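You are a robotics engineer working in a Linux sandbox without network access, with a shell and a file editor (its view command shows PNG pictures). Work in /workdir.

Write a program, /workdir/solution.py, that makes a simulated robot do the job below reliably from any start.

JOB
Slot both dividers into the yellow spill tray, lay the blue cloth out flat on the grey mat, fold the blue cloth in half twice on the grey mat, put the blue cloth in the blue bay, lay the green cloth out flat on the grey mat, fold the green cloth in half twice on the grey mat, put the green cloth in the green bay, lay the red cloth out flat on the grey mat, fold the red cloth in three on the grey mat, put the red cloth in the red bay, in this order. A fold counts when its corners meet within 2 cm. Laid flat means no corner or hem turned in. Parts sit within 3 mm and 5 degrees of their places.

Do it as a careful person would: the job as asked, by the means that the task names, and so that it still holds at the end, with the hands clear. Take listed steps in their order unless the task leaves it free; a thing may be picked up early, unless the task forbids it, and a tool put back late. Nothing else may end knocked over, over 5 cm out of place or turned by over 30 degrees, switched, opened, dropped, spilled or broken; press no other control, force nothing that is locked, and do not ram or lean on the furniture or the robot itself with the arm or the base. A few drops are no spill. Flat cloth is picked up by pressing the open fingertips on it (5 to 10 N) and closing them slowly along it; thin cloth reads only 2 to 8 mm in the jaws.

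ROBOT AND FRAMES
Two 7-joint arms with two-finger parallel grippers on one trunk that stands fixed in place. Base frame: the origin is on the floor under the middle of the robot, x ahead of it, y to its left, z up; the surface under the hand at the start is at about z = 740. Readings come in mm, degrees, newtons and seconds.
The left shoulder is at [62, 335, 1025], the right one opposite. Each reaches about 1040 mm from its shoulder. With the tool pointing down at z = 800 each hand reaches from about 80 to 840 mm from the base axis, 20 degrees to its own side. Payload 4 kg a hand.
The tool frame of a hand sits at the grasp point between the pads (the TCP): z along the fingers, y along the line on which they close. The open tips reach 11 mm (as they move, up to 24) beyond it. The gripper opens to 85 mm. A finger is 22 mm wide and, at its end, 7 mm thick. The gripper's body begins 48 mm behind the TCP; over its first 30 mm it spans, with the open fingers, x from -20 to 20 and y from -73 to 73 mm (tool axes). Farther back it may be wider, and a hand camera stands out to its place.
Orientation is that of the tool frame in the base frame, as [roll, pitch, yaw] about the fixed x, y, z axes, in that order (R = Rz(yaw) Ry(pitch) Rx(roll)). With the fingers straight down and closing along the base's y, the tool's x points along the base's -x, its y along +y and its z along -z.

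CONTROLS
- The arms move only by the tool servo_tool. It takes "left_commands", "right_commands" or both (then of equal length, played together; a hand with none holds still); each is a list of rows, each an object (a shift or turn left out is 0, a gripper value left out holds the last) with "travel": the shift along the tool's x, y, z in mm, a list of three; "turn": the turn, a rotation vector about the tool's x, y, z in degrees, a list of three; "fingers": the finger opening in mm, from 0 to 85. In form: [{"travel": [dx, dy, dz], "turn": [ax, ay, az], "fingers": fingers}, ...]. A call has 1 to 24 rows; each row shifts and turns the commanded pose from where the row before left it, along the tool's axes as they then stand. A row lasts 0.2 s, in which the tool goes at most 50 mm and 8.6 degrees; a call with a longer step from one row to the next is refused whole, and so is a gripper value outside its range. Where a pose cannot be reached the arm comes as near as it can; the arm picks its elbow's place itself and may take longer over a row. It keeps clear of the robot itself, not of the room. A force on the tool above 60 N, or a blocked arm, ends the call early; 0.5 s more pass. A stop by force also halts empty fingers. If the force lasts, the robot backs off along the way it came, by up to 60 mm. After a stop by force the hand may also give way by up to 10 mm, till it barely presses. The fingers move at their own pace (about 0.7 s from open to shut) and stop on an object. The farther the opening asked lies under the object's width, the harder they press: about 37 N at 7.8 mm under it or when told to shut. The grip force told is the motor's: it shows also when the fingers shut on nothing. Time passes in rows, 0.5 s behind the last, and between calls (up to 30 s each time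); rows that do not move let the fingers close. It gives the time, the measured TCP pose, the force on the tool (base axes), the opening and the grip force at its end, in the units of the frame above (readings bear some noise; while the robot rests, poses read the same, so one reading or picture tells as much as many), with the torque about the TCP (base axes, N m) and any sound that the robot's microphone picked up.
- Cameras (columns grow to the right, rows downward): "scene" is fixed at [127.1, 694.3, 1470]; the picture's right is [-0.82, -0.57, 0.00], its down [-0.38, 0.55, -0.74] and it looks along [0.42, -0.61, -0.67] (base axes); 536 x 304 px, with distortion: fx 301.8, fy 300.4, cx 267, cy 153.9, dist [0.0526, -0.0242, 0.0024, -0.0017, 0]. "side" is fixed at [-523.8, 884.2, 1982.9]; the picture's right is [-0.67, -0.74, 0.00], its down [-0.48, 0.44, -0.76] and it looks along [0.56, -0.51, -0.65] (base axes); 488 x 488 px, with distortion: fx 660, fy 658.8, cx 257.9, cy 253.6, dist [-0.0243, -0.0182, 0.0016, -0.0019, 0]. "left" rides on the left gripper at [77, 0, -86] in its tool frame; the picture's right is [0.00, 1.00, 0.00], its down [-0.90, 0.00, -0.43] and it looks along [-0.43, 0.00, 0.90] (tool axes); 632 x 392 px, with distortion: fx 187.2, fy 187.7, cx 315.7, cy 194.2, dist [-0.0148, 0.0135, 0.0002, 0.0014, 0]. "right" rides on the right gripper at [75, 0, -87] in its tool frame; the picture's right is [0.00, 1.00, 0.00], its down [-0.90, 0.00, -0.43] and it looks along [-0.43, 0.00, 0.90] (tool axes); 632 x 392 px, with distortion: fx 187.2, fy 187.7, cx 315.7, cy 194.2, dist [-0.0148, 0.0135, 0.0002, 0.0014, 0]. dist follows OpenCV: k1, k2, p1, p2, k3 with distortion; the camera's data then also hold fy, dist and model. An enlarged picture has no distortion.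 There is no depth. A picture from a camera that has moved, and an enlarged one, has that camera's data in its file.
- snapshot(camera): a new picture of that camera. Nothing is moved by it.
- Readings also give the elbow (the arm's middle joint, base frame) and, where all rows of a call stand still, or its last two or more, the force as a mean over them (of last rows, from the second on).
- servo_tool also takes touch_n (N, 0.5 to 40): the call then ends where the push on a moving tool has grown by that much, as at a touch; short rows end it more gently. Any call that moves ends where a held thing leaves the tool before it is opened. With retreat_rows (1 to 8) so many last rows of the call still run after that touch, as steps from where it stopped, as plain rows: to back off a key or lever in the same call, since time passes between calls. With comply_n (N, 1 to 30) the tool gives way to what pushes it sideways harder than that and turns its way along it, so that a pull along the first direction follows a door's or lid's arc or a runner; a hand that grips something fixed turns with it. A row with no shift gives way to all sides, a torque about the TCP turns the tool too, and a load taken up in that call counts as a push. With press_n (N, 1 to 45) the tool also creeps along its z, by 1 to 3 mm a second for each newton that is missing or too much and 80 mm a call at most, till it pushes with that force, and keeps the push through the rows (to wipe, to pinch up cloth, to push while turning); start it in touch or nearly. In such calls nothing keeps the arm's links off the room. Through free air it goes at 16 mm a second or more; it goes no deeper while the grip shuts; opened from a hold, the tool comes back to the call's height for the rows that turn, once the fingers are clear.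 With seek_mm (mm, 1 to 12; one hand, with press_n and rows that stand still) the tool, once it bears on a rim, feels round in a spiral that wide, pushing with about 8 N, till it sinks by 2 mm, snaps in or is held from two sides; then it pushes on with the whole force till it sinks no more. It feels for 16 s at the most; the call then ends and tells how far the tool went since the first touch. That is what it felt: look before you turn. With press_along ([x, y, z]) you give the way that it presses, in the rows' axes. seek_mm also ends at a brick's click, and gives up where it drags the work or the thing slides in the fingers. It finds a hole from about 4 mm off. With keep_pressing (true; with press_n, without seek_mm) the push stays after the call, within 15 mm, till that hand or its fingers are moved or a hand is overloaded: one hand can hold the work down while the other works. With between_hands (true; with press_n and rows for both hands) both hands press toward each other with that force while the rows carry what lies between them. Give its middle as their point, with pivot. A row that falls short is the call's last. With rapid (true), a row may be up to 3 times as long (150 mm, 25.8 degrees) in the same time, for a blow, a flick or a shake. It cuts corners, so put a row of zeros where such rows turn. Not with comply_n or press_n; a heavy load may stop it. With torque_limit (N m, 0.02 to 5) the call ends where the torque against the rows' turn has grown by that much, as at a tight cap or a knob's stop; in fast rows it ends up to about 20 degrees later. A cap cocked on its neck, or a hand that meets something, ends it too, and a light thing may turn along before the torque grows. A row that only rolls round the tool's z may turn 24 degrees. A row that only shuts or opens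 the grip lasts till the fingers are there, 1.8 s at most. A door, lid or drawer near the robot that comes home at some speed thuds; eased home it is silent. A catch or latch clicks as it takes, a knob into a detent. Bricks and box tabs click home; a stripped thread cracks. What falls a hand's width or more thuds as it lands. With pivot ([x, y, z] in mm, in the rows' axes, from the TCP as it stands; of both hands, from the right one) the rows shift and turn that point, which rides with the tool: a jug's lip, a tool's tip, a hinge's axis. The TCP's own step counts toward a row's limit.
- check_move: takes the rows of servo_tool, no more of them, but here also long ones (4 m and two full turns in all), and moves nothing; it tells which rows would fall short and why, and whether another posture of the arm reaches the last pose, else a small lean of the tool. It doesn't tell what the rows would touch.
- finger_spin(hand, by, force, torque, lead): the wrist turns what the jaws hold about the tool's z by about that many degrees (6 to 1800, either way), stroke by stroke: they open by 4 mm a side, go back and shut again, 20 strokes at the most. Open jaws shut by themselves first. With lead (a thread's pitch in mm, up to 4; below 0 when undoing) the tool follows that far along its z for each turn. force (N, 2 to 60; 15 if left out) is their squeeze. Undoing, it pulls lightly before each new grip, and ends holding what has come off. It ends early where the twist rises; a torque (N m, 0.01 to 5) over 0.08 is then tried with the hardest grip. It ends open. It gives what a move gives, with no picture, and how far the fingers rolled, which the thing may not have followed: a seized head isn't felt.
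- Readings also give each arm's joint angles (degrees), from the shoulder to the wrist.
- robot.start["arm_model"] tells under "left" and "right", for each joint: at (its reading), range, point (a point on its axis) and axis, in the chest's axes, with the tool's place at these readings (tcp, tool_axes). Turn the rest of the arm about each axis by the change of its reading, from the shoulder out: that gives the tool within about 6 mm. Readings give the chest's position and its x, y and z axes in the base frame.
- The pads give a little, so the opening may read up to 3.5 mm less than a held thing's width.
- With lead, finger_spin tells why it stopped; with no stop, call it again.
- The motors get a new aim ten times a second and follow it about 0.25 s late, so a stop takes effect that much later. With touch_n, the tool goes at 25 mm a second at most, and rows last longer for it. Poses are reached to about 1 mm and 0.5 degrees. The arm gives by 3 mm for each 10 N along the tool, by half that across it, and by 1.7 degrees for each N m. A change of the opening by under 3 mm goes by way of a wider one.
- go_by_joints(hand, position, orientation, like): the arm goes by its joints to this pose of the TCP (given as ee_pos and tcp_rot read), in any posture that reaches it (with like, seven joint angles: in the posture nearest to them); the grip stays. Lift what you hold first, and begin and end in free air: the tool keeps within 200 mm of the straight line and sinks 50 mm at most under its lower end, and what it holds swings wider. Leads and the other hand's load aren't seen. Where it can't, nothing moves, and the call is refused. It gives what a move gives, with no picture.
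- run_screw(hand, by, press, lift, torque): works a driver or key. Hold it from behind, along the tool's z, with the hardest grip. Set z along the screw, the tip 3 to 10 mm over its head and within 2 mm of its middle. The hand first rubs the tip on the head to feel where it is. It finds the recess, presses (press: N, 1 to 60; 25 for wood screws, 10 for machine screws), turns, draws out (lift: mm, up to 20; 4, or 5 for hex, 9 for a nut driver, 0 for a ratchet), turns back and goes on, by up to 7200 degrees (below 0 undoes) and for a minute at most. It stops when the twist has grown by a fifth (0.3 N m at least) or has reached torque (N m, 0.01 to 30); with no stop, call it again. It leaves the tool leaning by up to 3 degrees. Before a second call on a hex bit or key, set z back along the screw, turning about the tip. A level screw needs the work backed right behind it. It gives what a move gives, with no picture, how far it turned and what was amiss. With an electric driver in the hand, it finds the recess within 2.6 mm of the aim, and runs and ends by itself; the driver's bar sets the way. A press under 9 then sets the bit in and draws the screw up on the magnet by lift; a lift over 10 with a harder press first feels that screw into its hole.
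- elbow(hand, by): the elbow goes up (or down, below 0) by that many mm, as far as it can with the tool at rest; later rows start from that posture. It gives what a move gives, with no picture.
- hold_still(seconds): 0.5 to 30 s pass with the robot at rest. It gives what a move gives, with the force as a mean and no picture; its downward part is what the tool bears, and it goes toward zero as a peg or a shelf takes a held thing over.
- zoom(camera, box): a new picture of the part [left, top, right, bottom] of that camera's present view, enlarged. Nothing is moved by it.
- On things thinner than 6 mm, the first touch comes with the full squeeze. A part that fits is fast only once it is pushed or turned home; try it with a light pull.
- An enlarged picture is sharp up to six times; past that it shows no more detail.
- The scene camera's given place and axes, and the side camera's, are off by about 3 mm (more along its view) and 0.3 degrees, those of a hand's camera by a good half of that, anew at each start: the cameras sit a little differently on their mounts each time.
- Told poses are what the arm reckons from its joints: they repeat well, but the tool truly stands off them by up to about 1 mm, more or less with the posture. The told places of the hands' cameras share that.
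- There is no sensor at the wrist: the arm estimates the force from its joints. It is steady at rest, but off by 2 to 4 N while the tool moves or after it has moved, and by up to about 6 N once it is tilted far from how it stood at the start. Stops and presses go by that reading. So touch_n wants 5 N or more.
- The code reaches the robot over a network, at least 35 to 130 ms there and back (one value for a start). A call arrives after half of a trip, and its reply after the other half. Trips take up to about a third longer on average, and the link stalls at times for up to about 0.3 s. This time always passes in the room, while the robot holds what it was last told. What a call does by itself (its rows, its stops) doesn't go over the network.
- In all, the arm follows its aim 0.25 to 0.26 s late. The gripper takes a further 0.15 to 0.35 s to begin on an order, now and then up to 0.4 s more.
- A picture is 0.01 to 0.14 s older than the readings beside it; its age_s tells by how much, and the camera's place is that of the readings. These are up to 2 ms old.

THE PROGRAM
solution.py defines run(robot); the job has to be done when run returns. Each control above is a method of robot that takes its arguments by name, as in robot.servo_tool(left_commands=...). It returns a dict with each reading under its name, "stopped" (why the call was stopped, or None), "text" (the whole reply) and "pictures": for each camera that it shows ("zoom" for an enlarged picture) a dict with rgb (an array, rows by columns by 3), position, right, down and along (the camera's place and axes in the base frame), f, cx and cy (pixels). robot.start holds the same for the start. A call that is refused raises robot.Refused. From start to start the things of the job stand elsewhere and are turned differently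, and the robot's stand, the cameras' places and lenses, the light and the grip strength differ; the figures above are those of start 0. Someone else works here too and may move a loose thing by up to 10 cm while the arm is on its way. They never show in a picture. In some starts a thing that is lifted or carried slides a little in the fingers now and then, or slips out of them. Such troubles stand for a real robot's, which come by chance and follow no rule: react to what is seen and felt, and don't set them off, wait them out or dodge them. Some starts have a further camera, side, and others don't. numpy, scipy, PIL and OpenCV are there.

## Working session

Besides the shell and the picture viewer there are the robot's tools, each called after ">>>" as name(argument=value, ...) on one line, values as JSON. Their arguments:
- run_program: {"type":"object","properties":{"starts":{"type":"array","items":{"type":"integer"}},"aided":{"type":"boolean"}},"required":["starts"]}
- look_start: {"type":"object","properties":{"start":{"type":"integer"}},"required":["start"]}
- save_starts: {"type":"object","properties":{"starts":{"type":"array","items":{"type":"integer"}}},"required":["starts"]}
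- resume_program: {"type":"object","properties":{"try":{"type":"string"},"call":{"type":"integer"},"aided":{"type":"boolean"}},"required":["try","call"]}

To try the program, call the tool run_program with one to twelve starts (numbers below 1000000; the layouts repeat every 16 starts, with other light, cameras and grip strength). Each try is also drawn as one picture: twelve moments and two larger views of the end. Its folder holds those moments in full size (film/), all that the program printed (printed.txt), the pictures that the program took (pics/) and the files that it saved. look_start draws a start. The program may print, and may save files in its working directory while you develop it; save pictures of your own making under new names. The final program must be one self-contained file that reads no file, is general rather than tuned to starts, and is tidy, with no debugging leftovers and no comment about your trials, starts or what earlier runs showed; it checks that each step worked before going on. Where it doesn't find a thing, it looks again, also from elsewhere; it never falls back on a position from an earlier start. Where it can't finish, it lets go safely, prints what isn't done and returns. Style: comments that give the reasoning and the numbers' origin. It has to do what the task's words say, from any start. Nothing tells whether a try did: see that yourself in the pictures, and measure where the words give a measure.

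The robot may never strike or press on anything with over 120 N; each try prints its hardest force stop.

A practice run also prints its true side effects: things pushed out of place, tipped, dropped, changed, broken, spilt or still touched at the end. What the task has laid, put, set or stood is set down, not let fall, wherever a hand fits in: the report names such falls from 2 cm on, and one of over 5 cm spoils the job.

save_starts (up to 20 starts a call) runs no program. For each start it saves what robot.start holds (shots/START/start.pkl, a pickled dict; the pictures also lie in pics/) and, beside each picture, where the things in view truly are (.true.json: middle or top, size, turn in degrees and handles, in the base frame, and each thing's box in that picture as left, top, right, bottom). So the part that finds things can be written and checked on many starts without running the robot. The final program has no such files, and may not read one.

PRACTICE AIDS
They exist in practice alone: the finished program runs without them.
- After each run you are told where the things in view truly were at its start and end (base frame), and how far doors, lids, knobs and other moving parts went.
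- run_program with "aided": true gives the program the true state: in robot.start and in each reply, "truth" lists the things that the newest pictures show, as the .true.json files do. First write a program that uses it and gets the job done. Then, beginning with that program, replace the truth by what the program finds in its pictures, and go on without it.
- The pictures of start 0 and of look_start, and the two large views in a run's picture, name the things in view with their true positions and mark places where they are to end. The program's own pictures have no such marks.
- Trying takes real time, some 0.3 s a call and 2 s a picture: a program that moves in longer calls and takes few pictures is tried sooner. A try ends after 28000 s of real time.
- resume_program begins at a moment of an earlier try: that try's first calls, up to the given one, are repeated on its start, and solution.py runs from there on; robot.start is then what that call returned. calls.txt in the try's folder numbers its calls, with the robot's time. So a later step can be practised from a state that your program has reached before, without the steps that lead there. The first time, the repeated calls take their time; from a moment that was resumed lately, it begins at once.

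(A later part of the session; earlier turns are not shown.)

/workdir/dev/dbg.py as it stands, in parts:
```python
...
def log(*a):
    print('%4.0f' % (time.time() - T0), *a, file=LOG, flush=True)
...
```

>>> run_program(starts=[0,1,2,3,4,5,6,7,8,9,10,11], aided=true)

```text
start 0: the program ran to its end; ended at 195 s after 78 calls; force stops 0; side effects: none; picture: runs/041_start0/film.png
truly, at the start (base frame, mm): long divider middle [787.0, -132.0, 760.0], turned -90.0 degrees; short divider middle [673.0, -217.0, 765.0], turned -84.0 degrees; blue cloth middle [387.0, 435.0, 757.0], its own corners [[378.0, 500.0, 741.0], [314.0, 404.0, 743.0], [398.0, 325.0, 743.0], [471.0, 517.0, 741.0]], 36% lying open; grey mat top [425.0, 60.0, 741.0], turned -90.0 degrees; blue bay top [369.0, -222.0, 744.0], turned -90.0 degrees; green cloth middle [704.0, 400.0, 755.0], its own corners [[713.0, 438.0, 741.0], [775.0, 392.0, 741.0], [700.0, 462.0, 773.0], [620.0, 463.0, 741.0]], 26% lying open; green bay top [540.0, -222.0, 744.0], turned -90.0 degrees; red cloth middle [686.0, 115.0, 758.0], its own corners [[669.0, 129.0, 741.0], [765.0, 20.0, 742.0], [666.0, 57.0, 781.0], [664.0, 231.0, 742.0]], 27% lying open; red bay top [455.0, -374.0, 744.0], turned -90.0 degrees; spill tray middle [455.0, -290.0, 757.0], turned -90.0 degrees; divider stand middle [694.0, -214.0, 748.0], turned -84.0 degrees
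truly, at the end (base frame, mm): long divider middle [787.0, -132.0, 760.0], turned -90.0 degrees; short divider middle [673.0, -217.0, 765.0], turned -84.0 degrees; blue cloth middle [361.0, -225.0, 750.0], its own corners [[413.0, -163.0, 754.0], [415.0, -164.0, 745.0], [415.0, -150.0, 751.0], [404.0, -155.0, 749.0]], 26% lying open; grey mat top [425.0, 60.0, 741.0], turned -90.0 degrees; blue bay top [369.0, -222.0, 744.0], turned -90.0 degrees; green cloth middle [704.0, 400.0, 755.0], its own corners [[713.0, 438.0, 741.0], [775.0, 392.0, 741.0], [700.0, 462.0, 773.0], [620.0, 463.0, 741.0]], 26% lying open; green bay top [540.0, -222.0, 744.0], turned -90.0 degrees; red cloth middle [686.0, 115.0, 758.0], its own corners [[669.0, 129.0, 741.0], [765.0, 20.0, 742.0], [666.0, 57.0, 781.0], [664.0, 231.0, 742.0]], 27% lying open; red bay top [455.0, -374.0, 744.0], turned -90.0 degrees; spill tray middle [455.0, -290.0, 757.0], turned -90.0 degrees; divider stand middle [694.0, -214.0, 748.0], turned -84.0 degrees

start 1: the program ran to its end; ended at 287 s after 122 calls; force stops 0; side effects: none; picture: runs/041_start1/film.png
truly, at the start (base frame, mm): long divider middle [771.0, -281.0, 765.0], turned -108.0 degrees; short divider middle [729.0, -267.0, 765.0], turned -108.0 degrees; blue cloth middle [445.0, 393.0, 754.0], its own corners [[407.0, 454.0, 741.0], [381.0, 362.0, 741.0], [520.0, 265.0, 746.0], [518.0, 496.0, 741.0]], 48% lying open; grey mat top [475.0, 10.0, 741.0], turned -90.0 degrees; blue bay top [419.0, -272.0, 744.0], turned -90.0 degrees; green cloth middle [697.0, 333.0, 754.0], its own corners [[696.0, 364.0, 741.0], [770.0, 334.0, 741.0], [719.0, 409.0, 769.0], [597.0, 367.0, 741.0]], 27% lying open; green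 bay top [590.0, -272.0, 744.0], turned -90.0 degrees; red cloth middle [757.0, 106.0, 757.0], its own corners [[735.0, 132.0, 741.0], [772.0, -6.0, 742.0], [715.0, 162.0, 759.0], [721.0, 220.0, 741.0]], 23% lying open; red bay top [505.0, -424.0, 744.0], turned -90.0 degrees; spill tray middle [505.0, -340.0, 757.0], turned -90.0 degrees; divider stand middle [750.0, -274.0, 748.0], turned -108.0 degrees
truly, at the end (base frame, mm): long divider middle [771.0, -281.0, 765.0], turned -108.0 degrees; short divider middle [729.0, -267.0, 765.0], turned -108.0 degrees; blue cloth middle [445.0, 393.0, 754.0], its own corners [[407.0, 454.0, 741.0], [381.0, 362.0, 741.0], [520.0, 265.0, 746.0], [519.0, 496.0, 741.0]], 48% lying open; grey mat top [475.0, 10.0, 741.0], turned -90.0 degrees; blue bay top [419.0, -272.0, 744.0], turned -90.0 degrees; green cloth middle [476.0, 6.0, 743.0], its own corners [[603.0, -126.0, 742.0], [351.0, -116.0, 754.0], [355.0, 133.0, 742.0], [592.0, 117.0, 742.0]], 100% lying open; green bay top [590.0, -272.0, 744.0], turned -90.0 degrees; red cloth middle [757.0, 106.0, 757.0], its own corners [[735.0, 132.0, 741.0], [772.0, -6.0, 742.0], [715.0, 162.0, 759.0], [721.0, 220.0, 741.0]], 23% lying open; red bay top [505.0, -424.0, 744.0], turned -90.0 degrees; spill tray middle [505.0, -340.0, 757.0], turned -90.0 degrees; divider stand middle [750.0, -274.0, 748.0], turned -108.0 degrees

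start 2: the program ran to its end; ended at 229 s after 105 calls; force stops 0; side effects: none; picture: runs/041_start2/film.png
truly, at the start (base frame, mm): long divider middle [758.0, -299.0, 765.0], turned -95.0 degrees; short divider middle [714.0, -295.0, 765.0], turned -95.0 degrees; blue cloth middle [423.0, 335.0, 757.0], its own corners [[426.0, 369.0, 742.0], [373.0, 296.0, 741.0], [430.0, 255.0, 741.0], [505.0, 408.0, 742.0]], 26% lying open; grey mat top [475.0, -40.0, 741.0], turned -90.0 degrees; blue bay top [419.0, -322.0, 744.0], turned -90.0 degrees; green cloth middle [791.0, 272.0, 755.0], its own corners [[807.0, 308.0, 741.0], [870.0, 258.0, 741.0], [794.0, 340.0, 770.0], [675.0, 303.0, 741.0]], 26% lying open; green bay top [590.0, -322.0, 744.0], turned -90.0 degrees; red cloth middle [712.0, 9.0, 757.0], its own corners [[698.0, 31.0, 741.0], [723.0, -98.0, 742.0], [687.0, 24.0, 774.0], [672.0, 127.0, 741.0]], 25% lying open; red bay top [505.0, -474.0, 744.0], turned -90.0 degrees; spill tray middle [505.0, -390.0, 757.0], turned -90.0 degrees; divider stand middle [736.0, -297.0, 748.0], turned -95.0 degrees
truly, at the end (base frame, mm): long divider middle [758.0, -299.0, 765.0], turned -95.0 degrees; short divider middle [714.0, -295.0, 765.0], turned -95.0 degrees; blue cloth middle [423.0, 335.0, 757.0], its own corners [[426.0, 369.0, 742.0], [373.0, 296.0, 741.0], [430.0, 255.0, 741.0], [505.0, 408.0, 742.0]], 26% lying open; grey mat top [475.0, -40.0, 741.0], turned -90.0 degrees; blue bay top [419.0, -322.0, 744.0], turned -90.0 degrees; green cloth middle [791.0, 272.0, 755.0], its own corners [[807.0, 308.0, 741.0], [870.0, 258.0, 741.0], [794.0, 340.0, 770.0], [675.0, 303.0, 741.0]], 26% lying open; green bay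 top [590.0, -322.0, 744.0], turned -90.0 degrees; red cloth middle [477.0, 15.0, 743.0], its own corners [[608.0, -103.0, 742.0], [598.0, 23.0, 757.0], [348.0, 19.0, 744.0], [358.0, -103.0, 755.0]], 71% lying open; red bay top [505.0, -474.0, 744.0], turned -90.0 degrees; spill tray middle [505.0, -390.0, 757.0], turned -90.0 degrees; divider stand middle [736.0, -297.0, 748.0], turned -95.0 degrees

start 3: the program ran to its end; ended at 163 s after 64 calls; force stops 0; side effects: none; picture: runs/041_start3/film.png
truly, at the start (base frame, mm): long divider middle [781.0, -309.0, 765.0], turned -108.0 degrees; short divider middle [739.0, -296.0, 765.0], turned -108.0 degrees; blue cloth middle [442.0, 313.0, 757.0], its own corners [[404.0, 375.0, 741.0], [380.0, 275.0, 741.0], [542.0, 212.0, 741.0], [488.0, 426.0, 741.0]], 43% lying open; grey mat top [475.0, 10.0, 741.0], turned -90.0 degrees; blue bay top [419.0, -272.0, 744.0], turned -90.0 degrees; green cloth middle [723.0, 342.0, 758.0], its own corners [[736.0, 378.0, 741.0], [780.0, 289.0, 760.0], [753.0, 373.0, 789.0], [622.0, 386.0, 741.0]], 25% lying open; green bay top [590.0, -272.0, 744.0], turned -90.0 degrees; red cloth middle [721.0, 88.0, 759.0], its own corners [[682.0, 117.0, 741.0], [738.0, -8.0, 742.0], [687.0, 78.0, 785.0], [667.0, 195.0, 741.0]], 24% lying open; red bay top [505.0, -424.0, 744.0], turned -90.0 degrees; spill tray middle [505.0, -340.0, 757.0], turned -90.0 degrees; divider stand middle [760.0, -302.0, 748.0], turned -108.0 degrees
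truly, at the end (base frame, mm): long divider middle [781.0, -309.0, 765.0], turned -108.0 degrees; short divider middle [739.0, -296.0, 765.0], turned -108.0 degrees; blue cloth middle [444.0, -82.0, 746.0], its own corners [[511.0, -30.0, 749.0], [513.0, -45.0, 742.0], [512.0, -31.0, 743.0], [498.0, -10.0, 742.0]], 28% lying open; grey mat top [475.0, 10.0, 741.0], turned -90.0 degrees; blue bay top [419.0, -272.0, 744.0], turned -90.0 degrees; green cloth middle [723.0, 342.0, 758.0], its own corners [[736.0, 378.0, 741.0], [780.0, 289.0, 760.0], [753.0, 373.0, 789.0], [622.0, 386.0, 741.0]], 25% lying open; green bay top [590.0, -272.0, 744.0], turned -90.0 degrees; red cloth middle [721.0, 88.0, 759.0], its own corners [[682.0, 117.0, 741.0], [738.0, -8.0, 742.0], [687.0, 78.0, 785.0], [667.0, 195.0, 741.0]], 24% lying open; red bay top [505.0, -424.0, 744.0], turned -90.0 degrees; spill tray middle [505.0, -340.0, 757.0], turned -90.0 degrees; divider stand middle [760.0, -302.0, 748.0], turned -108.0 degrees

start 4: the program ran to its end; ended at 273 s after 132 calls; force stops 0; side effects: none; picture: runs/041_start4/film.png
truly, at the start (base frame, mm): long divider middle [751.0, -164.0, 760.0], turned -78.0 degrees; short divider middle [623.0, -165.0, 765.0], turned -87.0 degrees; blue cloth middle [387.0, 436.0, 759.0], its own corners [[368.0, 489.0, 741.0], [326.0, 406.0, 741.0], [416.0, 316.0, 742.0], [457.0, 512.0, 741.0]], 38% lying open; grey mat top [375.0, 110.0, 741.0], turned -90.0 degrees; blue bay top [319.0, -172.0, 744.0], turned -90.0 degrees; green cloth middle [664.0, 370.0, 756.0], its own corners [[679.0, 399.0, 741.0], [723.0, 331.0, 751.0], [671.0, 432.0, 776.0], [573.0, 435.0, 741.0]], 25% lying open; green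 bay top [490.0, -172.0, 744.0], turned -90.0 degrees; red cloth middle [610.0, 176.0, 758.0], its own corners [[587.0, 196.0, 741.0], [643.0, 82.0, 742.0], [571.0, 225.0, 768.0], [570.0, 296.0, 741.0]], 23% lying open; red bay top [405.0, -324.0, 744.0], turned -90.0 degrees; spill tray middle [405.0, -240.0, 757.0], turned -90.0 degrees; divider stand middle [644.0, -164.0, 748.0], turned -87.0 degrees
truly, at the end (base frame, mm): long divider middle [751.0, -164.0, 760.0], turned -78.0 degrees; short divider middle [623.0, -165.0, 765.0], turned -87.0 degrees; blue cloth middle [387.0, 436.0, 759.0], its own corners [[368.0, 489.0, 741.0], [326.0, 406.0, 741.0], [416.0, 316.0, 742.0], [457.0, 512.0, 741.0]], 38% lying open; grey mat top [375.0, 110.0, 741.0], turned -90.0 degrees; blue bay top [319.0, -172.0, 744.0], turned -90.0 degrees; green cloth middle [371.0, 108.0, 744.0], its own corners [[498.0, 233.0, 753.0], [270.0, 208.0, 742.0], [245.0, -23.0, 742.0], [485.0, -1.0, 751.0]], 95% lying open; green bay top [490.0, -172.0, 744.0], turned -90.0 degrees; red cloth middle [610.0, 176.0, 758.0], its own corners [[587.0, 196.0, 741.0], [643.0, 82.0, 742.0], [572.0, 225.0, 768.0], [567.0, 295.0, 741.0]], 23% lying open; red bay top [405.0, -324.0, 744.0], turned -90.0 degrees; spill tray middle [405.0, -240.0, 757.0], turned -90.0 degrees; divider stand middle [644.0, -164.0, 748.0], turned -87.0 degrees

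start 5: the program ran to its end; ended at 321 s after 143 calls; force stops 0; side effects: none; picture: runs/041_start5/film.png
truly, at the start (base frame, mm): long divider middle [889.0, -279.0, 760.0], turned -86.0 degrees; short divider middle [727.0, -247.0, 765.0], turned -96.0 degrees; blue cloth middle [448.0, 350.0, 755.0], its own corners [[412.0, 415.0, 741.0], [390.0, 321.0, 747.0], [525.0, 230.0, 744.0], [513.0, 457.0, 741.0]], 46% lying open; grey mat top [475.0, 10.0, 741.0], turned -90.0 degrees; blue bay top [419.0, -272.0, 744.0], turned -90.0 degrees; green cloth middle [686.0, 363.0, 754.0], its own corners [[691.0, 402.0, 741.0], [774.0, 373.0, 755.0], [682.0, 422.0, 763.0], [573.0, 361.0, 741.0]], 29% lying open; green bay top [590.0, -272.0, 744.0], turned -90.0 degrees; red cloth middle [800.0, 99.0, 760.0], its own corners [[771.0, 132.0, 741.0], [794.0, -2.0, 742.0], [762.0, 104.0, 780.0], [789.0, 221.0, 741.0]], 26% lying open; red bay top [505.0, -424.0, 744.0], turned -90.0 degrees; spill tray middle [505.0, -340.0, 757.0], turned -90.0 degrees
truly, at the end (base frame, mm): long divider middle [889.0, -279.0, 760.0], turned -86.0 degrees; short divider middle [727.0, -247.0, 765.0], turned -96.0 degrees; blue cloth middle [450.0, 344.0, 754.0], its own corners [[403.0, 416.0, 741.0], [393.0, 313.0, 747.0], [530.0, 216.0, 743.0], [517.0, 458.0, 741.0]], 49% lying open; grey mat top [475.0, 10.0, 741.0], turned -90.0 degrees; blue bay top [419.0, -272.0, 744.0], turned -90.0 degrees; green cloth middle [686.0, 363.0, 754.0], its own corners [[691.0, 402.0, 741.0], [774.0, 373.0, 755.0], [682.0, 422.0, 763.0], [573.0, 361.0, 741.0]], 29% lying open; green bay top [590.0, -272.0, 744.0], turned -90.0 degrees; red cloth middle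 [509.0, -426.0, 749.0], its own corners [[629.0, -375.0, 771.0], [627.0, -452.0, 762.0], [381.0, -459.0, 749.0], [390.0, -394.0, 750.0]], 34% lying open; red bay top [505.0, -424.0, 744.0], turned -90.0 degrees; spill tray middle [505.0, -340.0, 757.0], turned -90.0 degrees; divider stand middle [749.0, -249.0, 748.0], turned -96.0 degrees

start 6: the program ran to its end; ended at 303 s after 123 calls; force stops 0; side effects: none; picture: runs/041_start6/film.png
truly, at the start (base frame, mm): long divider middle [815.0, -217.0, 760.0], turned 76.0 degrees; short divider middle [688.0, -235.0, 765.0], turned -99.0 degrees; blue cloth middle [427.0, 450.0, 756.0], its own corners [[401.0, 524.0, 741.0], [378.0, 414.0, 742.0], [456.0, 378.0, 741.0], [508.0, 543.0, 741.0]], 41% lying open; grey mat top [425.0, 60.0, 741.0], turned -90.0 degrees; blue bay top [369.0, -222.0, 744.0], turned -90.0 degrees; green cloth middle [748.0, 392.0, 756.0], its own corners [[770.0, 428.0, 741.0], [806.0, 362.0, 741.0], [759.0, 455.0, 753.0], [674.0, 470.0, 743.0]], 25% lying open; green bay top [540.0, -222.0, 744.0], turned -90.0 degrees; red cloth middle [665.0, 98.0, 760.0], its own corners [[645.0, 123.0, 741.0], [683.0, -16.0, 742.0], [630.0, 66.0, 780.0], [627.0, 209.0, 741.0]], 24% lying open; red bay top [455.0, -374.0, 744.0], turned -90.0 degrees; spill tray middle [455.0, -290.0, 757.0], turned -90.0 degrees; divider stand middle [710.0, -238.0, 748.0], turned -99.0 degrees
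truly, at the end (base frame, mm): long divider middle [815.0, -217.0, 760.0], turned 76.0 degrees; short divider middle [688.0, -235.0, 765.0], turned -99.0 degrees; blue cloth middle [395.0, 23.0, 749.0], its own corners [[481.0, 58.0, 747.0], [415.0, 105.0, 750.0], [411.0, 102.0, 742.0], [445.0, 80.0, 742.0]], 30% lying open; grey mat top [425.0, 60.0, 741.0], turned -90.0 degrees; blue bay top [369.0, -222.0, 744.0], turned -90.0 degrees; green cloth middle [748.0, 392.0, 756.0], its own corners [[770.0, 428.0, 741.0], [806.0, 362.0, 741.0], [759.0, 455.0, 753.0], [674.0, 470.0, 743.0]], 25% lying open; green bay top [540.0, -222.0, 744.0], turned -90.0 degrees; red cloth middle [665.0, 98.0, 760.0], its own corners [[645.0, 123.0, 741.0], [683.0, -16.0, 742.0], [630.0, 66.0, 780.0], [627.0, 209.0, 741.0]], 24% lying open; red bay top [455.0, -374.0, 744.0], turned -90.0 degrees; spill tray middle [455.0, -290.0, 757.0], turned -90.0 degrees; divider stand middle [710.0, -238.0, 748.0], turned -99.0 degrees

start 7: the program ran to its end; ended at 188 s after 83 calls; force stops 0; side effects: none; picture: runs/041_start7/film.png
truly, at the start (base frame, mm): long divider middle [881.0, -241.0, 760.0], turned 80.0 degrees; short divider middle [724.0, -126.0, 765.0], turned -86.0 degrees; blue cloth middle [455.0, 403.0, 757.0], its own corners [[444.0, 458.0, 741.0], [390.0, 398.0, 741.0], [539.0, 298.0, 745.0], [518.0, 499.0, 741.0]], 40% lying open; grey mat top [475.0, 60.0, 741.0], turned -90.0 degrees; blue bay top [419.0, -222.0, 744.0], turned -90.0 degrees; green cloth middle [759.0, 383.0, 755.0], its own corners [[775.0, 418.0, 741.0], [828.0, 354.0, 742.0], [755.0, 443.0, 758.0], [678.0, 458.0, 741.0]], 27% lying open; green bay top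 [590.0, -222.0, 744.0], turned -90.0 degrees; red cloth middle [701.0, 118.0, 759.0], its own corners [[677.0, 153.0, 741.0], [714.0, 22.0, 742.0], [657.0, 110.0, 798.0], [666.0, 237.0, 741.0]], 24% lying open; red bay top [505.0, -374.0, 744.0], turned -90.0 degrees; spill tray middle [505.0, -290.0, 757.0], turned -90.0 degrees; divider stand middle [746.0, -125.0, 748.0], turned -86.0 degrees
truly, at the end (base frame, mm): long divider middle [881.0, -241.0, 760.0], turned 80.0 degrees; short divider middle [724.0, -126.0, 765.0], turned -86.0 degrees; blue cloth middle [455.0, 403.0, 757.0], its own corners [[444.0, 458.0, 741.0], [390.0, 398.0, 741.0], [539.0, 298.0, 745.0], [518.0, 499.0, 741.0]], 40% lying open; grey mat top [475.0, 60.0, 741.0], turned -90.0 degrees; blue bay top [419.0, -222.0, 744.0], turned -90.0 degrees; green cloth middle [407.0, 22.0, 748.0], its own corners [[466.0, 75.0, 742.0], [446.0, 107.0, 742.0], [466.0, 84.0, 745.0], [461.0, 70.0, 760.0]], 26% lying open; green bay top [590.0, -222.0, 744.0], turned -90.0 degrees; red cloth middle [701.0, 118.0, 759.0], its own corners [[677.0, 153.0, 741.0], [714.0, 22.0, 742.0], [657.0, 110.0, 798.0], [666.0, 237.0, 741.0]], 24% lying open; red bay top [505.0, -374.0, 744.0], turned -90.0 degrees; spill tray middle [505.0, -290.0, 757.0], turned -90.0 degrees; divider stand middle [746.0, -125.0, 748.0], turned -86.0 degrees

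start 8: the program ran to its end; ended at 275 s after 123 calls; force stops 0; side effects: none; picture: runs/041_start8/film.png
truly, at the start (base frame, mm): long divider middle [867.0, -302.0, 760.0], turned 117.0 degrees; short divider middle [728.0, -270.0, 765.0], turned -90.0 degrees; blue cloth middle [464.0, 319.0, 754.0], its own corners [[418.0, 371.0, 741.0], [403.0, 271.0, 741.0], [574.0, 222.0, 743.0], [501.0, 440.0, 741.0]], 46% lying open; grey mat top [475.0, 10.0, 741.0], turned -90.0 degrees; blue bay top [419.0, -272.0, 744.0], turned -90.0 degrees; green cloth middle [715.0, 356.0, 756.0], its own corners [[714.0, 389.0, 741.0], [785.0, 344.0, 742.0], [725.0, 414.0, 762.0], [626.0, 407.0, 741.0]], 24% lying open; green bay top [590.0, -272.0, 744.0], turned -90.0 degrees; red cloth middle [723.0, 132.0, 756.0], its own corners [[710.0, 146.0, 741.0], [756.0, 5.0, 742.0], [667.0, 162.0, 746.0], [709.0, 250.0, 746.0]], 25% lying open; red bay top [505.0, -424.0, 744.0], turned -90.0 degrees; spill tray middle [505.0, -340.0, 757.0], turned -90.0 degrees; divider stand middle [750.0, -270.0, 748.0], turned -90.0 degrees
truly, at the end (base frame, mm): long divider middle [867.0, -302.0, 760.0], turned 117.0 degrees; short divider middle [728.0, -270.0, 765.0], turned -90.0 degrees; blue cloth middle [469.0, 317.0, 753.0], its own corners [[416.0, 370.0, 741.0], [404.0, 268.0, 741.0], [581.0, 214.0, 743.0], [501.0, 443.0, 741.0]], 50% lying open; grey mat top [475.0, 10.0, 741.0], turned -90.0 degrees; blue bay top [419.0, -272.0, 744.0], turned -90.0 degrees; green cloth middle [715.0, 356.0, 756.0], its own corners [[714.0, 389.0, 741.0], [785.0, 344.0, 742.0], [725.0, 414.0, 762.0], [626.0, 407.0, 741.0]], 24% lying open; green bay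 top [590.0, -272.0, 744.0], turned -90.0 degrees; red cloth middle [476.0, -2.0, 744.0], its own corners [[601.0, -144.0, 754.0], [594.0, 117.0, 747.0], [351.0, 145.0, 752.0], [359.0, -128.0, 743.0]], 96% lying open; red bay top [505.0, -424.0, 744.0], turned -90.0 degrees; spill tray middle [505.0, -340.0, 757.0], turned -90.0 degrees; divider stand middle [750.0, -270.0, 748.0], turned -90.0 degrees

start 9: the program ran to its end; ended at 151 s after 64 calls; force stops 0; side effects: none; picture: runs/041_start9/film.png
truly, at the start (base frame, mm): long divider middle [811.0, -153.0, 760.0], turned -128.0 degrees; short divider middle [691.0, -164.0, 765.0], turned -94.0 degrees; blue cloth middle [404.0, 391.0, 756.0], its own corners [[366.0, 468.0, 741.0], [356.0, 356.0, 741.0], [481.0, 275.0, 745.0], [495.0, 463.0, 741.0]], 41% lying open; grey mat top [425.0, 110.0, 741.0], turned -90.0 degrees; blue bay top [369.0, -172.0, 744.0], turned -90.0 degrees; green cloth middle [737.0, 438.0, 753.0], its own corners [[755.0, 484.0, 741.0], [806.0, 422.0, 742.0], [733.0, 502.0, 758.0], [650.0, 500.0, 741.0]], 25% lying open; green bay top [540.0, -172.0, 744.0], turned -90.0 degrees; red cloth middle [704.0, 178.0, 758.0], its own corners [[666.0, 199.0, 741.0], [727.0, 85.0, 742.0], [679.0, 218.0, 764.0], [662.0, 293.0, 741.0]], 24% lying open; red bay top [455.0, -324.0, 744.0], turned -90.0 degrees; spill tray middle [455.0, -240.0, 757.0], turned -90.0 degrees; divider stand middle [713.0, -166.0, 748.0], turned -94.0 degrees
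truly, at the end (base frame, mm): long divider middle [811.0, -153.0, 760.0], turned -128.0 degrees; short divider middle [691.0, -164.0, 765.0], turned -94.0 degrees; blue cloth middle [408.0, 69.0, 747.0], its own corners [[468.0, 128.0, 747.0], [471.0, 116.0, 744.0], [467.0, 127.0, 742.0], [446.0, 151.0, 742.0]], 27% lying open; grey mat top [425.0, 110.0, 741.0], turned -90.0 degrees; blue bay top [369.0, -172.0, 744.0], turned -90.0 degrees; green cloth middle [737.0, 438.0, 753.0], its own corners [[755.0, 484.0, 741.0], [806.0, 422.0, 742.0], [733.0, 502.0, 758.0], [650.0, 500.0, 741.0]], 25% lying open; green bay top [540.0, -172.0, 744.0], turned -90.0 degrees; red cloth middle [704.0, 178.0, 758.0], its own corners [[666.0, 199.0, 741.0], [727.0, 85.0, 742.0], [679.0, 218.0, 764.0], [662.0, 293.0, 741.0]], 24% lying open; red bay top [455.0, -324.0, 744.0], turned -90.0 degrees; spill tray middle [455.0, -240.0, 757.0], turned -90.0 degrees; divider stand middle [713.0, -166.0, 748.0], turned -94.0 degrees

start 10: the program ran to its end; ended at 200 s after 83 calls; force stops 0; side effects: none; picture: runs/041_start10/film.png
truly, at the start (base frame, mm): long divider middle [810.0, -235.0, 760.0], turned 65.0 degrees; short divider middle [683.0, -199.0, 765.0], turned -108.0 degrees; blue cloth middle [423.0, 327.0, 755.0], its own corners [[380.0, 354.0, 741.0], [396.0, 276.0, 741.0], [541.0, 249.0, 748.0], [447.0, 450.0, 741.0]], 44% lying open; grey mat top [425.0, 10.0, 741.0], turned -90.0 degrees; blue bay top [369.0, -272.0, 744.0], turned -90.0 degrees; green cloth middle [690.0, 276.0, 753.0], its own corners [[700.0, 311.0, 741.0], [766.0, 276.0, 741.0], [673.0, 338.0, 767.0], [601.0, 334.0, 741.0]], 27% lying open; green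 bay top [540.0, -272.0, 744.0], turned -90.0 degrees; red cloth middle [713.0, 50.0, 757.0], its own corners [[702.0, 63.0, 741.0], [756.0, -73.0, 742.0], [654.0, 48.0, 761.0], [694.0, 153.0, 741.0]], 25% lying open; red bay top [455.0, -424.0, 744.0], turned -90.0 degrees; spill tray middle [455.0, -340.0, 757.0], turned -90.0 degrees; divider stand middle [704.0, -206.0, 748.0], turned -108.0 degrees
truly, at the end (base frame, mm): long divider middle [810.0, -235.0, 760.0], turned 65.0 degrees; short divider middle [683.0, -199.0, 765.0], turned -108.0 degrees; blue cloth middle [421.0, 320.0, 752.0], its own corners [[360.0, 347.0, 742.0], [401.0, 276.0, 741.0], [538.0, 238.0, 746.0], [464.0, 451.0, 741.0]], 47% lying open; grey mat top [425.0, 10.0, 741.0], turned -90.0 degrees; blue bay top [369.0, -272.0, 744.0], turned -90.0 degrees; green cloth middle [537.0, -269.0, 751.0], its own corners [[577.0, -204.0, 745.0], [597.0, -212.0, 745.0], [606.0, -206.0, 752.0], [586.0, -226.0, 749.0]], 26% lying open; green bay top [540.0, -272.0, 744.0], turned -90.0 degrees; red cloth middle [713.0, 50.0, 757.0], its own corners [[702.0, 63.0, 741.0], [756.0, -73.0, 742.0], [654.0, 48.0, 761.0], [694.0, 153.0, 741.0]], 25% lying open; red bay top [455.0, -424.0, 744.0], turned -90.0 degrees; spill tray middle [455.0, -340.0, 757.0], turned -90.0 degrees; divider stand middle [704.0, -206.0, 748.0], turned -108.0 degrees

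start 11: the program ran to its end; ended at 255 s after 121 calls; force stops 0; side effects: none; picture: runs/041_start11/film.png
truly, at the start (base frame, mm): long divider middle [826.0, -270.0, 760.0], turned 65.0 degrees; short divider middle [672.0, -232.0, 765.0], turned -95.0 degrees; blue cloth middle [407.0, 258.0, 760.0], its own corners [[386.0, 313.0, 741.0], [324.0, 234.0, 746.0], [409.0, 191.0, 741.0], [453.0, 353.0, 741.0]], 31% lying open; grey mat top [425.0, -40.0, 741.0], turned -90.0 degrees; blue bay top [369.0, -322.0, 744.0], turned -90.0 degrees; green cloth middle [676.0, 305.0, 757.0], its own corners [[665.0, 348.0, 741.0], [744.0, 313.0, 741.0], [706.0, 370.0, 775.0], [554.0, 320.0, 741.0]], 26% lying open; green bay top [540.0, -322.0, 744.0], turned -90.0 degrees; red cloth middle [735.0, -17.0, 759.0], its own corners [[701.0, -2.0, 741.0], [763.0, -130.0, 742.0], [721.0, -29.0, 788.0], [653.0, 47.0, 741.0]], 25% lying open; red bay top [455.0, -474.0, 744.0], turned -90.0 degrees; spill tray middle [455.0, -390.0, 757.0], turned -90.0 degrees; divider stand middle [694.0, -233.0, 748.0], turned -95.0 degrees
truly, at the end (base frame, mm): long divider middle [826.0, -270.0, 760.0], turned 65.0 degrees; short divider middle [672.0, -232.0, 765.0], turned -95.0 degrees; blue cloth middle [416.0, 256.0, 758.0], its own corners [[385.0, 314.0, 741.0], [332.0, 257.0, 745.0], [461.0, 172.0, 741.0], [451.0, 361.0, 741.0]], 36% lying open; grey mat top [425.0, -40.0, 741.0], turned -90.0 degrees; blue bay top [369.0, -322.0, 744.0], turned -90.0 degrees; green cloth middle [676.0, 305.0, 757.0], its own corners [[665.0, 348.0, 741.0], [744.0, 313.0, 741.0], [706.0, 370.0, 775.0], [554.0, 320.0, 741.0]], 26% lying open; green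 bay top [540.0, -322.0, 744.0], turned -90.0 degrees; red cloth middle [428.0, -53.0, 743.0], its own corners [[315.0, 105.0, 742.0], [296.0, -186.0, 743.0], [533.0, -211.0, 743.0], [557.0, 81.0, 742.0]], 96% lying open; red bay top [455.0, -474.0, 744.0], turned -90.0 degrees; spill tray middle [455.0, -390.0, 757.0], turned -90.0 degrees; divider stand middle [694.0, -233.0, 748.0], turned -95.0 degrees
```

```bash
cd /workdir; python3 dev/ops.py runs/041_* | grep -v NOPLAN | cut -c1-170
```

```text
== 041_start0 ['194.7']  begin blue  > 0.36;
   lay232 R8L2 2.0,2.3@2,3:19,21 s217 r1.6,1.6 > 0.99 z 1 5 11 13 | 256 257 255 257 m 1 2 2 2;
   foldA R0L0 2.9,2.0 > 0.51 z 3 12 1 1 d 1 4 253 254 | e 259 131 !right upper arm leant on something, up t;
   foldpush L16 > 0.52 z 4 9 1 1 d 3 10 248 251 | e 262 131;
   foldB R24L8 4.0,3.2 > 0.26 z 7 1 3 1 d 25 3d 25 | e 136 134;
   stow R9 8.1 > 0.26 z 13 4 10 8 d 14 3d 15 | e 131 132;
== 041_start1 ['286.7']  begin green  > 0.27;
   single L0 3.2@3:16 > 0.37;
   lay327 L0R0 3.8,3.5@1,3:21,37 s299 > 0.29;
   lay327 R0L0 3.2,1.9@3,1:15,8 s313 > 0.31;
   lay327 R0L0 2.9,3.5@3,1:18,26 s282 > 0.49;
   lay232 R2L8 2.6,2.9@2,1:20,18 s212 r1.6,1.9 > 0.98 z 1 1 12 12 | 253 257 260 257 m 2 18 4 23;
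   lay221W R2L2 1.9,4.5@2,3:14,5 r0.0,2.6 > 0.98 z 1 16 1 1 | 254 251 258 258 m 19 1 13 2;
   lay224W R2L2 2.6,2.6@1,0:13,17 r1.6,1.6 > 0.97 z 11 1 9 14 | 258 257 254 259 m 21 2 11 1;
   lay221W R2L2 2.6,1.9@1,2:17,16 r1.6,1.3 > 1.0 z 1 13 1 1 | 260 257 253 252 m 2 3 18 6 !TROUBLE time;
== 041_start10 ['199.6']  begin green  > 0.27;
   single L0 2.3@3:19 > 0.69;
   lay223W R2L2 2.3,2.3@0,1:19,20 r1.6,1.6 > 1.0 z 9 1 1 1 | 254 259 256 256 m 6 1 8 2;
   foldA R0L0 2.1,2.9 > 0.5 z 14 11 3 3 d 6 17 238 238 | e 261 131;
   foldpush L16 > 0.51 z 12 12 3 3 d 5 16 237 240 | e 265 131;
   foldB R24L8 5.7,3.9 > 0.26 z 1 2 10 6 d 29 3d 30 | e 135 136;
   stow R3 4.4 > 0.26 z 4 4 11 8 d 29 3d 30 | e 126 141;
== 041_start11 ['255.1']  begin red  > 0.25;
   lay232 L2R2 2.6,2.3@3,1:21,16 s333 r2.0,2.0 > 0.51;
   lay185 L2R2 1.7,0.7@2,1:19,33 s287 r0.0,0.0 > 0.37;
   lay356 L0R0 4.3,3.3@2,3:20,54 s241 > 0.29;
   lay218 R2L2 6.3,1.3@0,2:21,26 s235 r1.7,0.0 > 0.91 z 12 21 11 13 | 291 238 287 250 m 6 6 13 2;
   lay219W R2L2 2.0,2.0@2,1:26,8 r0.0,0.0 > 0.95 z 1 5 1 1 | 242 291 257 297 m 1 7 12 5;
   lay266W L2R2 2.0,2.3@0,1:16,15 r0.0,1.7 > 0.95 z 12 15 9 20 | 296 253 297 245 m 11 2 1 2;
   lay266W R2L2 2.6,1.7@1,0:14,14 r2.0,0.0 > 0.96 z 1 2 2 1 | 248 292 255 295 m 3 6 13 3 !TROUBLE time;
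== 041_start2 ['228.8']  begin red  > 0.25;
   lay232 L2R2 2.4,2.4@3,1:20,15 s332 r2.0,1.5 > 0.51;
   lay187 L2R2 2.0,1.5@2,1:18,41 s182 r1.3,0.0 > 0.82;
   lay251 L2R2 1.5,2.4@0,1:14,19 s257 r0.0,2.4 > 0.95 z 1 19 2 11 | 296 236 299 257 m 3 4 9 2;
   lay265W L2R2 2.0,2.0@3,2:15,21 r1.3,0.0 > 0.96 z 1 1 2 16 | 249 286 257 300 m 11 1 7 5;
   lay267W L2R2 2.4,2.4@0,1:19,16 r1.5,1.5 > 1.0 z 10 14 1 1 | 256 294 255 299 m 3 0 1 5;
   foldA R0L0 2.4,3.2 > 0.71 z 1 16 3 14 d 122 126 250 250 | e 219 259 !TROUBLE red cloth is not folded;
== 041_start3 ['163.4']  begin blue  > 0.43;
   lay232 R8L2 2.1,2.5@2,3:21,21 s224 r2.1,1.5 > 0.96 z 3 2 6 12 | 254 251 254 251 m 1 2 3 1;
   foldA R0L0 2.5,2.1 > 0.5 z 7 9 7 1 d 4 4 252 256 | e 261 132;
   foldpush L16 > 0.49 z 7 8 7 1 d 2 7 249 251 | e 260 131;
   foldB R24L8 10.4,7.2 > 0.28 z 8 1 2 1 d 38 3d 38 | e 147 133 !TROUBLE blue cloth is not folded;
== 041_start4 ['273.4']  begin green  > 0.25;
   single L0 miss@3:19 > 0.26;
   single L0 2.9@3:62 > 0.39;
   lay144 L2R16 2.3,2.3@1,2:20,61 s139 r2.1,0.0 > 0.87 | 258 248 224 260 m 4 6 44 18;
   lay222W L24R8 2.1,2.3@0,3:18,17 r2.3,2.1 > 0.97 z 14 1 11 1 | 256 255 255 257 m 16 1 8 5;
   lay225W L2R8 2.1,2.1@2,3:14,8 r0.0,1.6 > 0.99 z 1 9 9 11 | 258 257 251 252 m 19 4 5 1;
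   lay227W L2R8 2.3,2.3@0,3:16,10 r1.6,1.6 > 0.97 z 12 1 1 1 | 256 254 256 255 m 7 9 2 16;
   lay225W L2R8 2.3,2.1@2,3:12,8 r1.6,1.3 > 0.97 z 1 9 11 6 | 255 256 255 258 m 3 5 0 19;
   lay225W L2R8 2.3,2.3@0,3:16,16 r1.6,0.8 > 0.95 z 12 1 1 10 | 250 245 251 259 m 6 10 1 16 !TROUBLE time;
== 041_start5 ['321.3']  begin red  > 0.26;
   single L16 2.0@1:19 > 0.47;
   lay132 L8R16 2.0,2.4@3,0:20,73 s132 r1.5,0.0 > 0.61;
   lay215 L2R8 2.0,2.4@3,2:13,21 s207 r0.0,0.0 > 0.83;
   lay232 L8R8 2.4,2.0@3,0:14,14 s226 r1.3,1.5 > 0.96 z 4 25 6 12 | 291 254 288 258 m 23 1 15 6;
   lay256W L2R8 2.4,2.4@3,2:12,12 r1.5,1.5 > 0.98 z 3 1 4 1 | 259 294 253 297 m 8 2 11 3;
   lay266W L2R2 2.4,2.4@0,1:18,15 r1.5,1.5 > 0.98 z 10 15 5 14 | 298 250 299 260 m 7 1 4 6;
   foldA R0L0 4.8,2.0 > 0.69 z 7 17 7 3 d 103 123 247 254 | e 216 263;
   foldC R3L3 2.4,2.4 r1.5,1.5 > 0.35 z 12 18 5 5 d 71 73 243 246 | e 112 263 !right hand out of reach, approached as f;
   stow R3 6.0 > 0.34 z 30 21 8 9 d 66 77 240 244 | e 112 255;
== 041_start6 ['303.0']  begin blue  > 0.41;
   lay327 R24L0 3.2,2.9@2,0:41,30 s252 > 0.44;
   lay182T R0L0 7.7,2.4@1,0:25,42 s285 r0.0,2.4 > 0.37;
   lay225W L8R2 2.4,2.4@1,0:17,13 r0.0,1.6 > 0.78;
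   lay219 R2L2 1.9,1.9@3,2:17,14 s217 r1.9,1.3 > 0.96 z 1 9 3 1 | 255 246 247 258 m 3 4 3 10;
   lay225W L2R2 2.4,2.4@0,3:17,18 r1.6,1.6 > 0.98 z 11 1 1 15 | 253 254 253 253 m 7 2 2 3;
   foldA R0L0 1.9,2.4 > 0.52 z 12 8 3 16 d 12 38 245 248 | e 267 139 !right upper arm leant on something, up t;
   foldpush L16 > 0.51 z 11 9 3 16 d 14 30 242 248 | e 267 136;
   foldB R24L8 3.5,3.5 > 0.3 z 6 9 1 1 d 83 3d 83 | e 161 169 !TROUBLE blue cloth is not folded;
== 041_start7 ['187.6']  begin green  > 0.27;
   single L0 miss@3:17 > 0.27;
   single L8 2.9@0:12 > 0.36;
   lay193 R2L2 2.4,2.4@0,3:3,18 s191 r1.9,1.7 > 0.98 z 6 1 1 12 | 255 252 254 255 m 3 3 2 3;
   foldA R0L0 1.9,2.9 > 0.51 z 11 6 2 14 d 1 8 252 252 | e 262 133 !right upper arm leant on something, up t;
   foldpush L16 > 0.51 z 11 6 3 14 d 2 11 248 250 | e 262 133;
   foldB R24L8 4.1,4.3 > 0.26 z 1 1 4 19 d 40 3d 44 | e 145 131 !TROUBLE green cloth is not folded;
== 041_start8 ['275.2']  begin red  > 0.25;
   lay232 R16L2 2.4,3.6@1,3:19,16 s303 r2.4,3.2 > 0.47;
   lay356 R0L0 2.8,2.8@1,3:10,15 s329 > 0.49;
   lay226T R0L0 2.4,7.2@2,3:28,8 s238 r0.0,0.0 > 0.77;
   lay197 L8R2 2.4,4.4@1,2:15,13 s200 r2.8,5.6 > 0.82;
   lay210 L2R2 2.4,2.4@0,3:18,19 s207 r2.0,0.4 > 0.95 z 14 9 21 3 | 293 257 279 254 m 3 14 2 13;
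   lay225W R8L16 2.8,2.8@3,0:8,17 r1.6,2.0 > 0.95 z 1 10 1 1 | 253 299 255 284 m 5 26 8 16;
   lay254W R2L2 2.4,2.4@3,2:12,13 r1.6,1.6 > 0.96 z 13 6 11 2 | 258 291 256 294 m 13 6 12 2 !TROUBLE time;
== 041_start9 ['150.6']  begin blue  > 0.41;
   lay232 R8L8 2.1,2.4@2,3:19,19 s212 r0.0,1.8 > 0.96 z 1 2 9 16 | 250 254 256 253 m 1 1 2 3;
   foldA R0L0 2.4,4.9 > 0.52 z 4 5 4 1 d 1 2 255 256 | e 259 132 !right hand out of reach, approached as f !(right hand): arm was blocked (arm near ;
   foldpush L16 > 0.52 z 4 5 4 1 d 1 4 252 252 | e 261 131;
   foldB R24L8 7.3,3.5 > 0.27 z 6 3 1 1 d 43 3d 43 | e 147 134 !TROUBLE blue cloth is not folded;
```

```bash
cd /workdir; cat > dev/tagp.py <<'E'
import sys,re
# tagp.py regex rundirs -> last zoom of each op matching regex
for d in sys.argv[2:]:
    for blk in open(d+'/log.txt').read().split(' OP ')[1:]:
        if re.match(sys.argv[1],blk) and 'STATE' in blk:
            print(d+'/p%03d.pkl'%int(re.findall(r'#(\d+) zoom',blk.split('STATE')[0])[-1]))
E
HALF=150 python3 dev/show.py 6 300 $(python3 dev/tagp.py 'fold(push|B)' runs/041_start{0,10,3,6,7,9}) $(python3 dev/tagp.py 'fold|stow' runs/041_start{2,5}) $(python3 dev/tagp.py 'stow' runs/041_start{0,10}); grep -h -A14 'OP foldA' runs/041_start0/log.txt runs/041_start9/log.txt | cut -c1-420
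```

```text
 166 OP foldA
 166 PLAN [('right', 0), ('left', 0)] [30, 18]
 170 #39 t=92.7  L p=[426.  164.  835.2] F=[-2.7 -0.2  0.3] gap=41.6 q=[ 45  31  29 113 -22  42 -93] R p=[428.6 -50.4 834.3] F=[ 0.5 -0.5  0.2] gap=42.0 q=[  36   35   -1  100    1   45 -127] 
 170    K [[554, 192, 742], [557, -62, 746], [305, -70, 752], [301, 183, 754]]
 172 #40 t=93.7  L p=[427.2 166.3 766.2] F=[-2.7 -1.5  1.8] gap=41.6 q=[ 40  39  22 116 -29  30 -86] R p=[428.9 -49.3 766.1] F=[-0.6  0.3  0.2] gap=42.0 q=[  37   43    0  102    0   35 -127] 
 172    K [[554, 192, 742], [557, -62, 746], [305, -70, 752], [301, 183, 754]]
 180 #41 t=95.8 {'press_n': 7.0} L p=[427.2 166.4 765.3] F=[-4.   0.7  6.6] gap=41.6 q=[ 39  39  22 116 -29  30 -86] R p=[429.1 -49.3 765.8] F=[-2.  -1.1  6.3] gap=42.0 q=[  37   43    0  102    0   35 -127] 
 180    K [[554, 192, 742], [557, -62, 746], [305, -70, 752], [301, 183, 754]]
 200 #42 t=101.3 {'press_n': 7.0} L p=[426.  165.8 766.8] F=[-5.5 -0.7  7.4] gap=2.0 q=[ 40  39  23 116 -29  30 -87] R p=[430.5 -48.5 767.8] F=[1.6 0.4 6.5] gap=2.9 q=[  37   42    0  103    0   34 -127] 
 200    K [[539, 193, 742], [543, -64, 746], [323, -72, 755], [315, 184, 754]]
 200 GAPS [2.9, 2.0]
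 200 PINCH [2.9, 2.0] [126, 127] [2, 3]
 232 #43 t=107.5  L p=[350.8 163.9 771. ] F=[-1.3  0.7  0.7] gap=2.0 q=[  68   37   32  136  -31    5 -100] R p=[342.6 -48.1 767.5] F=[0.8 0.7 0.7] gap=2.9 q=[  94   46   40  134    8   -4 -164] 
 232    K [[473, 188, 744], [467, -66, 753], [469, -70, 742], [472, 187, 742]]
 232    corner in tool right [  17.4 -101.    74.1] left [ 20.5 107.8  63.4]
--
 148 OP foldA
 148 PLAN [('right', 0), ('left', 0)] [30, 8]
 152 #36 t=83.0  L p=[428.4 216.4 834.9] F=[ 1.8 -1.   0.6] gap=41.6 q=[  22   28    8  115   -6   37 -102] R p=[434.7   3.3 835.2] F=[ 0.3  0.1 -0.5] gap=42.0 q=[  60   41   30   93  -24   52 -110] 
 152    K [[553, 244, 742], [559, -14, 743], [308, -16, 750], [307, 232, 757]]
 154 #37 t=84.1  L p=[429.9 216.1 766.5] F=[1.2 0.6 0.4] gap=41.6 q=[  20   37    5  118   -7   25 -102] R p=[434.2   3.7 765.6] F=[2.2 0.7 0.9] gap=42.0 q=[  58   48   26   95  -28   44 -107] 
 154    K [[553, 244, 742], [559, -14, 743], [308, -16, 750], [307, 232, 757]]
 161 #38 t=86.3 {'press_n': 7.0} L p=[430.2 215.8 765.2] F=[-0.5 -1.   6.2] gap=42.0 q=[  20   37    5  118   -7   25 -102] R p=[434.2   3.6 765.1] F=[ 1.  -0.1  6.2] gap=42.0 q=[  58   48   26   95  -28   44 -107] 
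 161    K [[553, 244, 742], [559, -14, 743], [308, -16, 750], [307, 232, 757]]
 181 #39 t=91.9 {'press_n': 7.0} L p=[429.2 215.9 767.1] F=[-1.8 -1.1  6.5] gap=4.9 q=[  21   37    5  118   -7   25 -102] R p=[433.3   4.6 766.7] F=[-0.9 -1.6  6.6] gap=2.4 q=[  58   48   26   96  -28   43 -107] 
 181    K [[540, 245, 742], [545, -14, 743], [322, -19, 750], [323, 235, 757]]
 181 GAPS [2.4, 4.9]
 181 PINCH [2.4, 4.9] [126, 124] [1, 3]
 215 #40 t=98.5  L p=[355.6 213.8 769.6] F=[ 1.7 -1.2  2.2] gap=2.1 q=[  40   33   16  134   -5   12 -111] R p=[350.5   1.9 775.5] F=[0.5 1.4 0.4] gap=2.4 q=[  94   46   38  124   13    6 -171] !! right hand out of reach, approached as far as the arm can: row 23 (row 23: the arm would meet the robot's body; short by 10.0 mm and 0.0 degrees)
 215    K [[473, 241, 745], [477, -16, 746], [476, -17, 745], [473, 239, 742]]
 215    corner in tool right [ 17.9 -94.   88.8] left [ 26.2 113.9  38.3]
```

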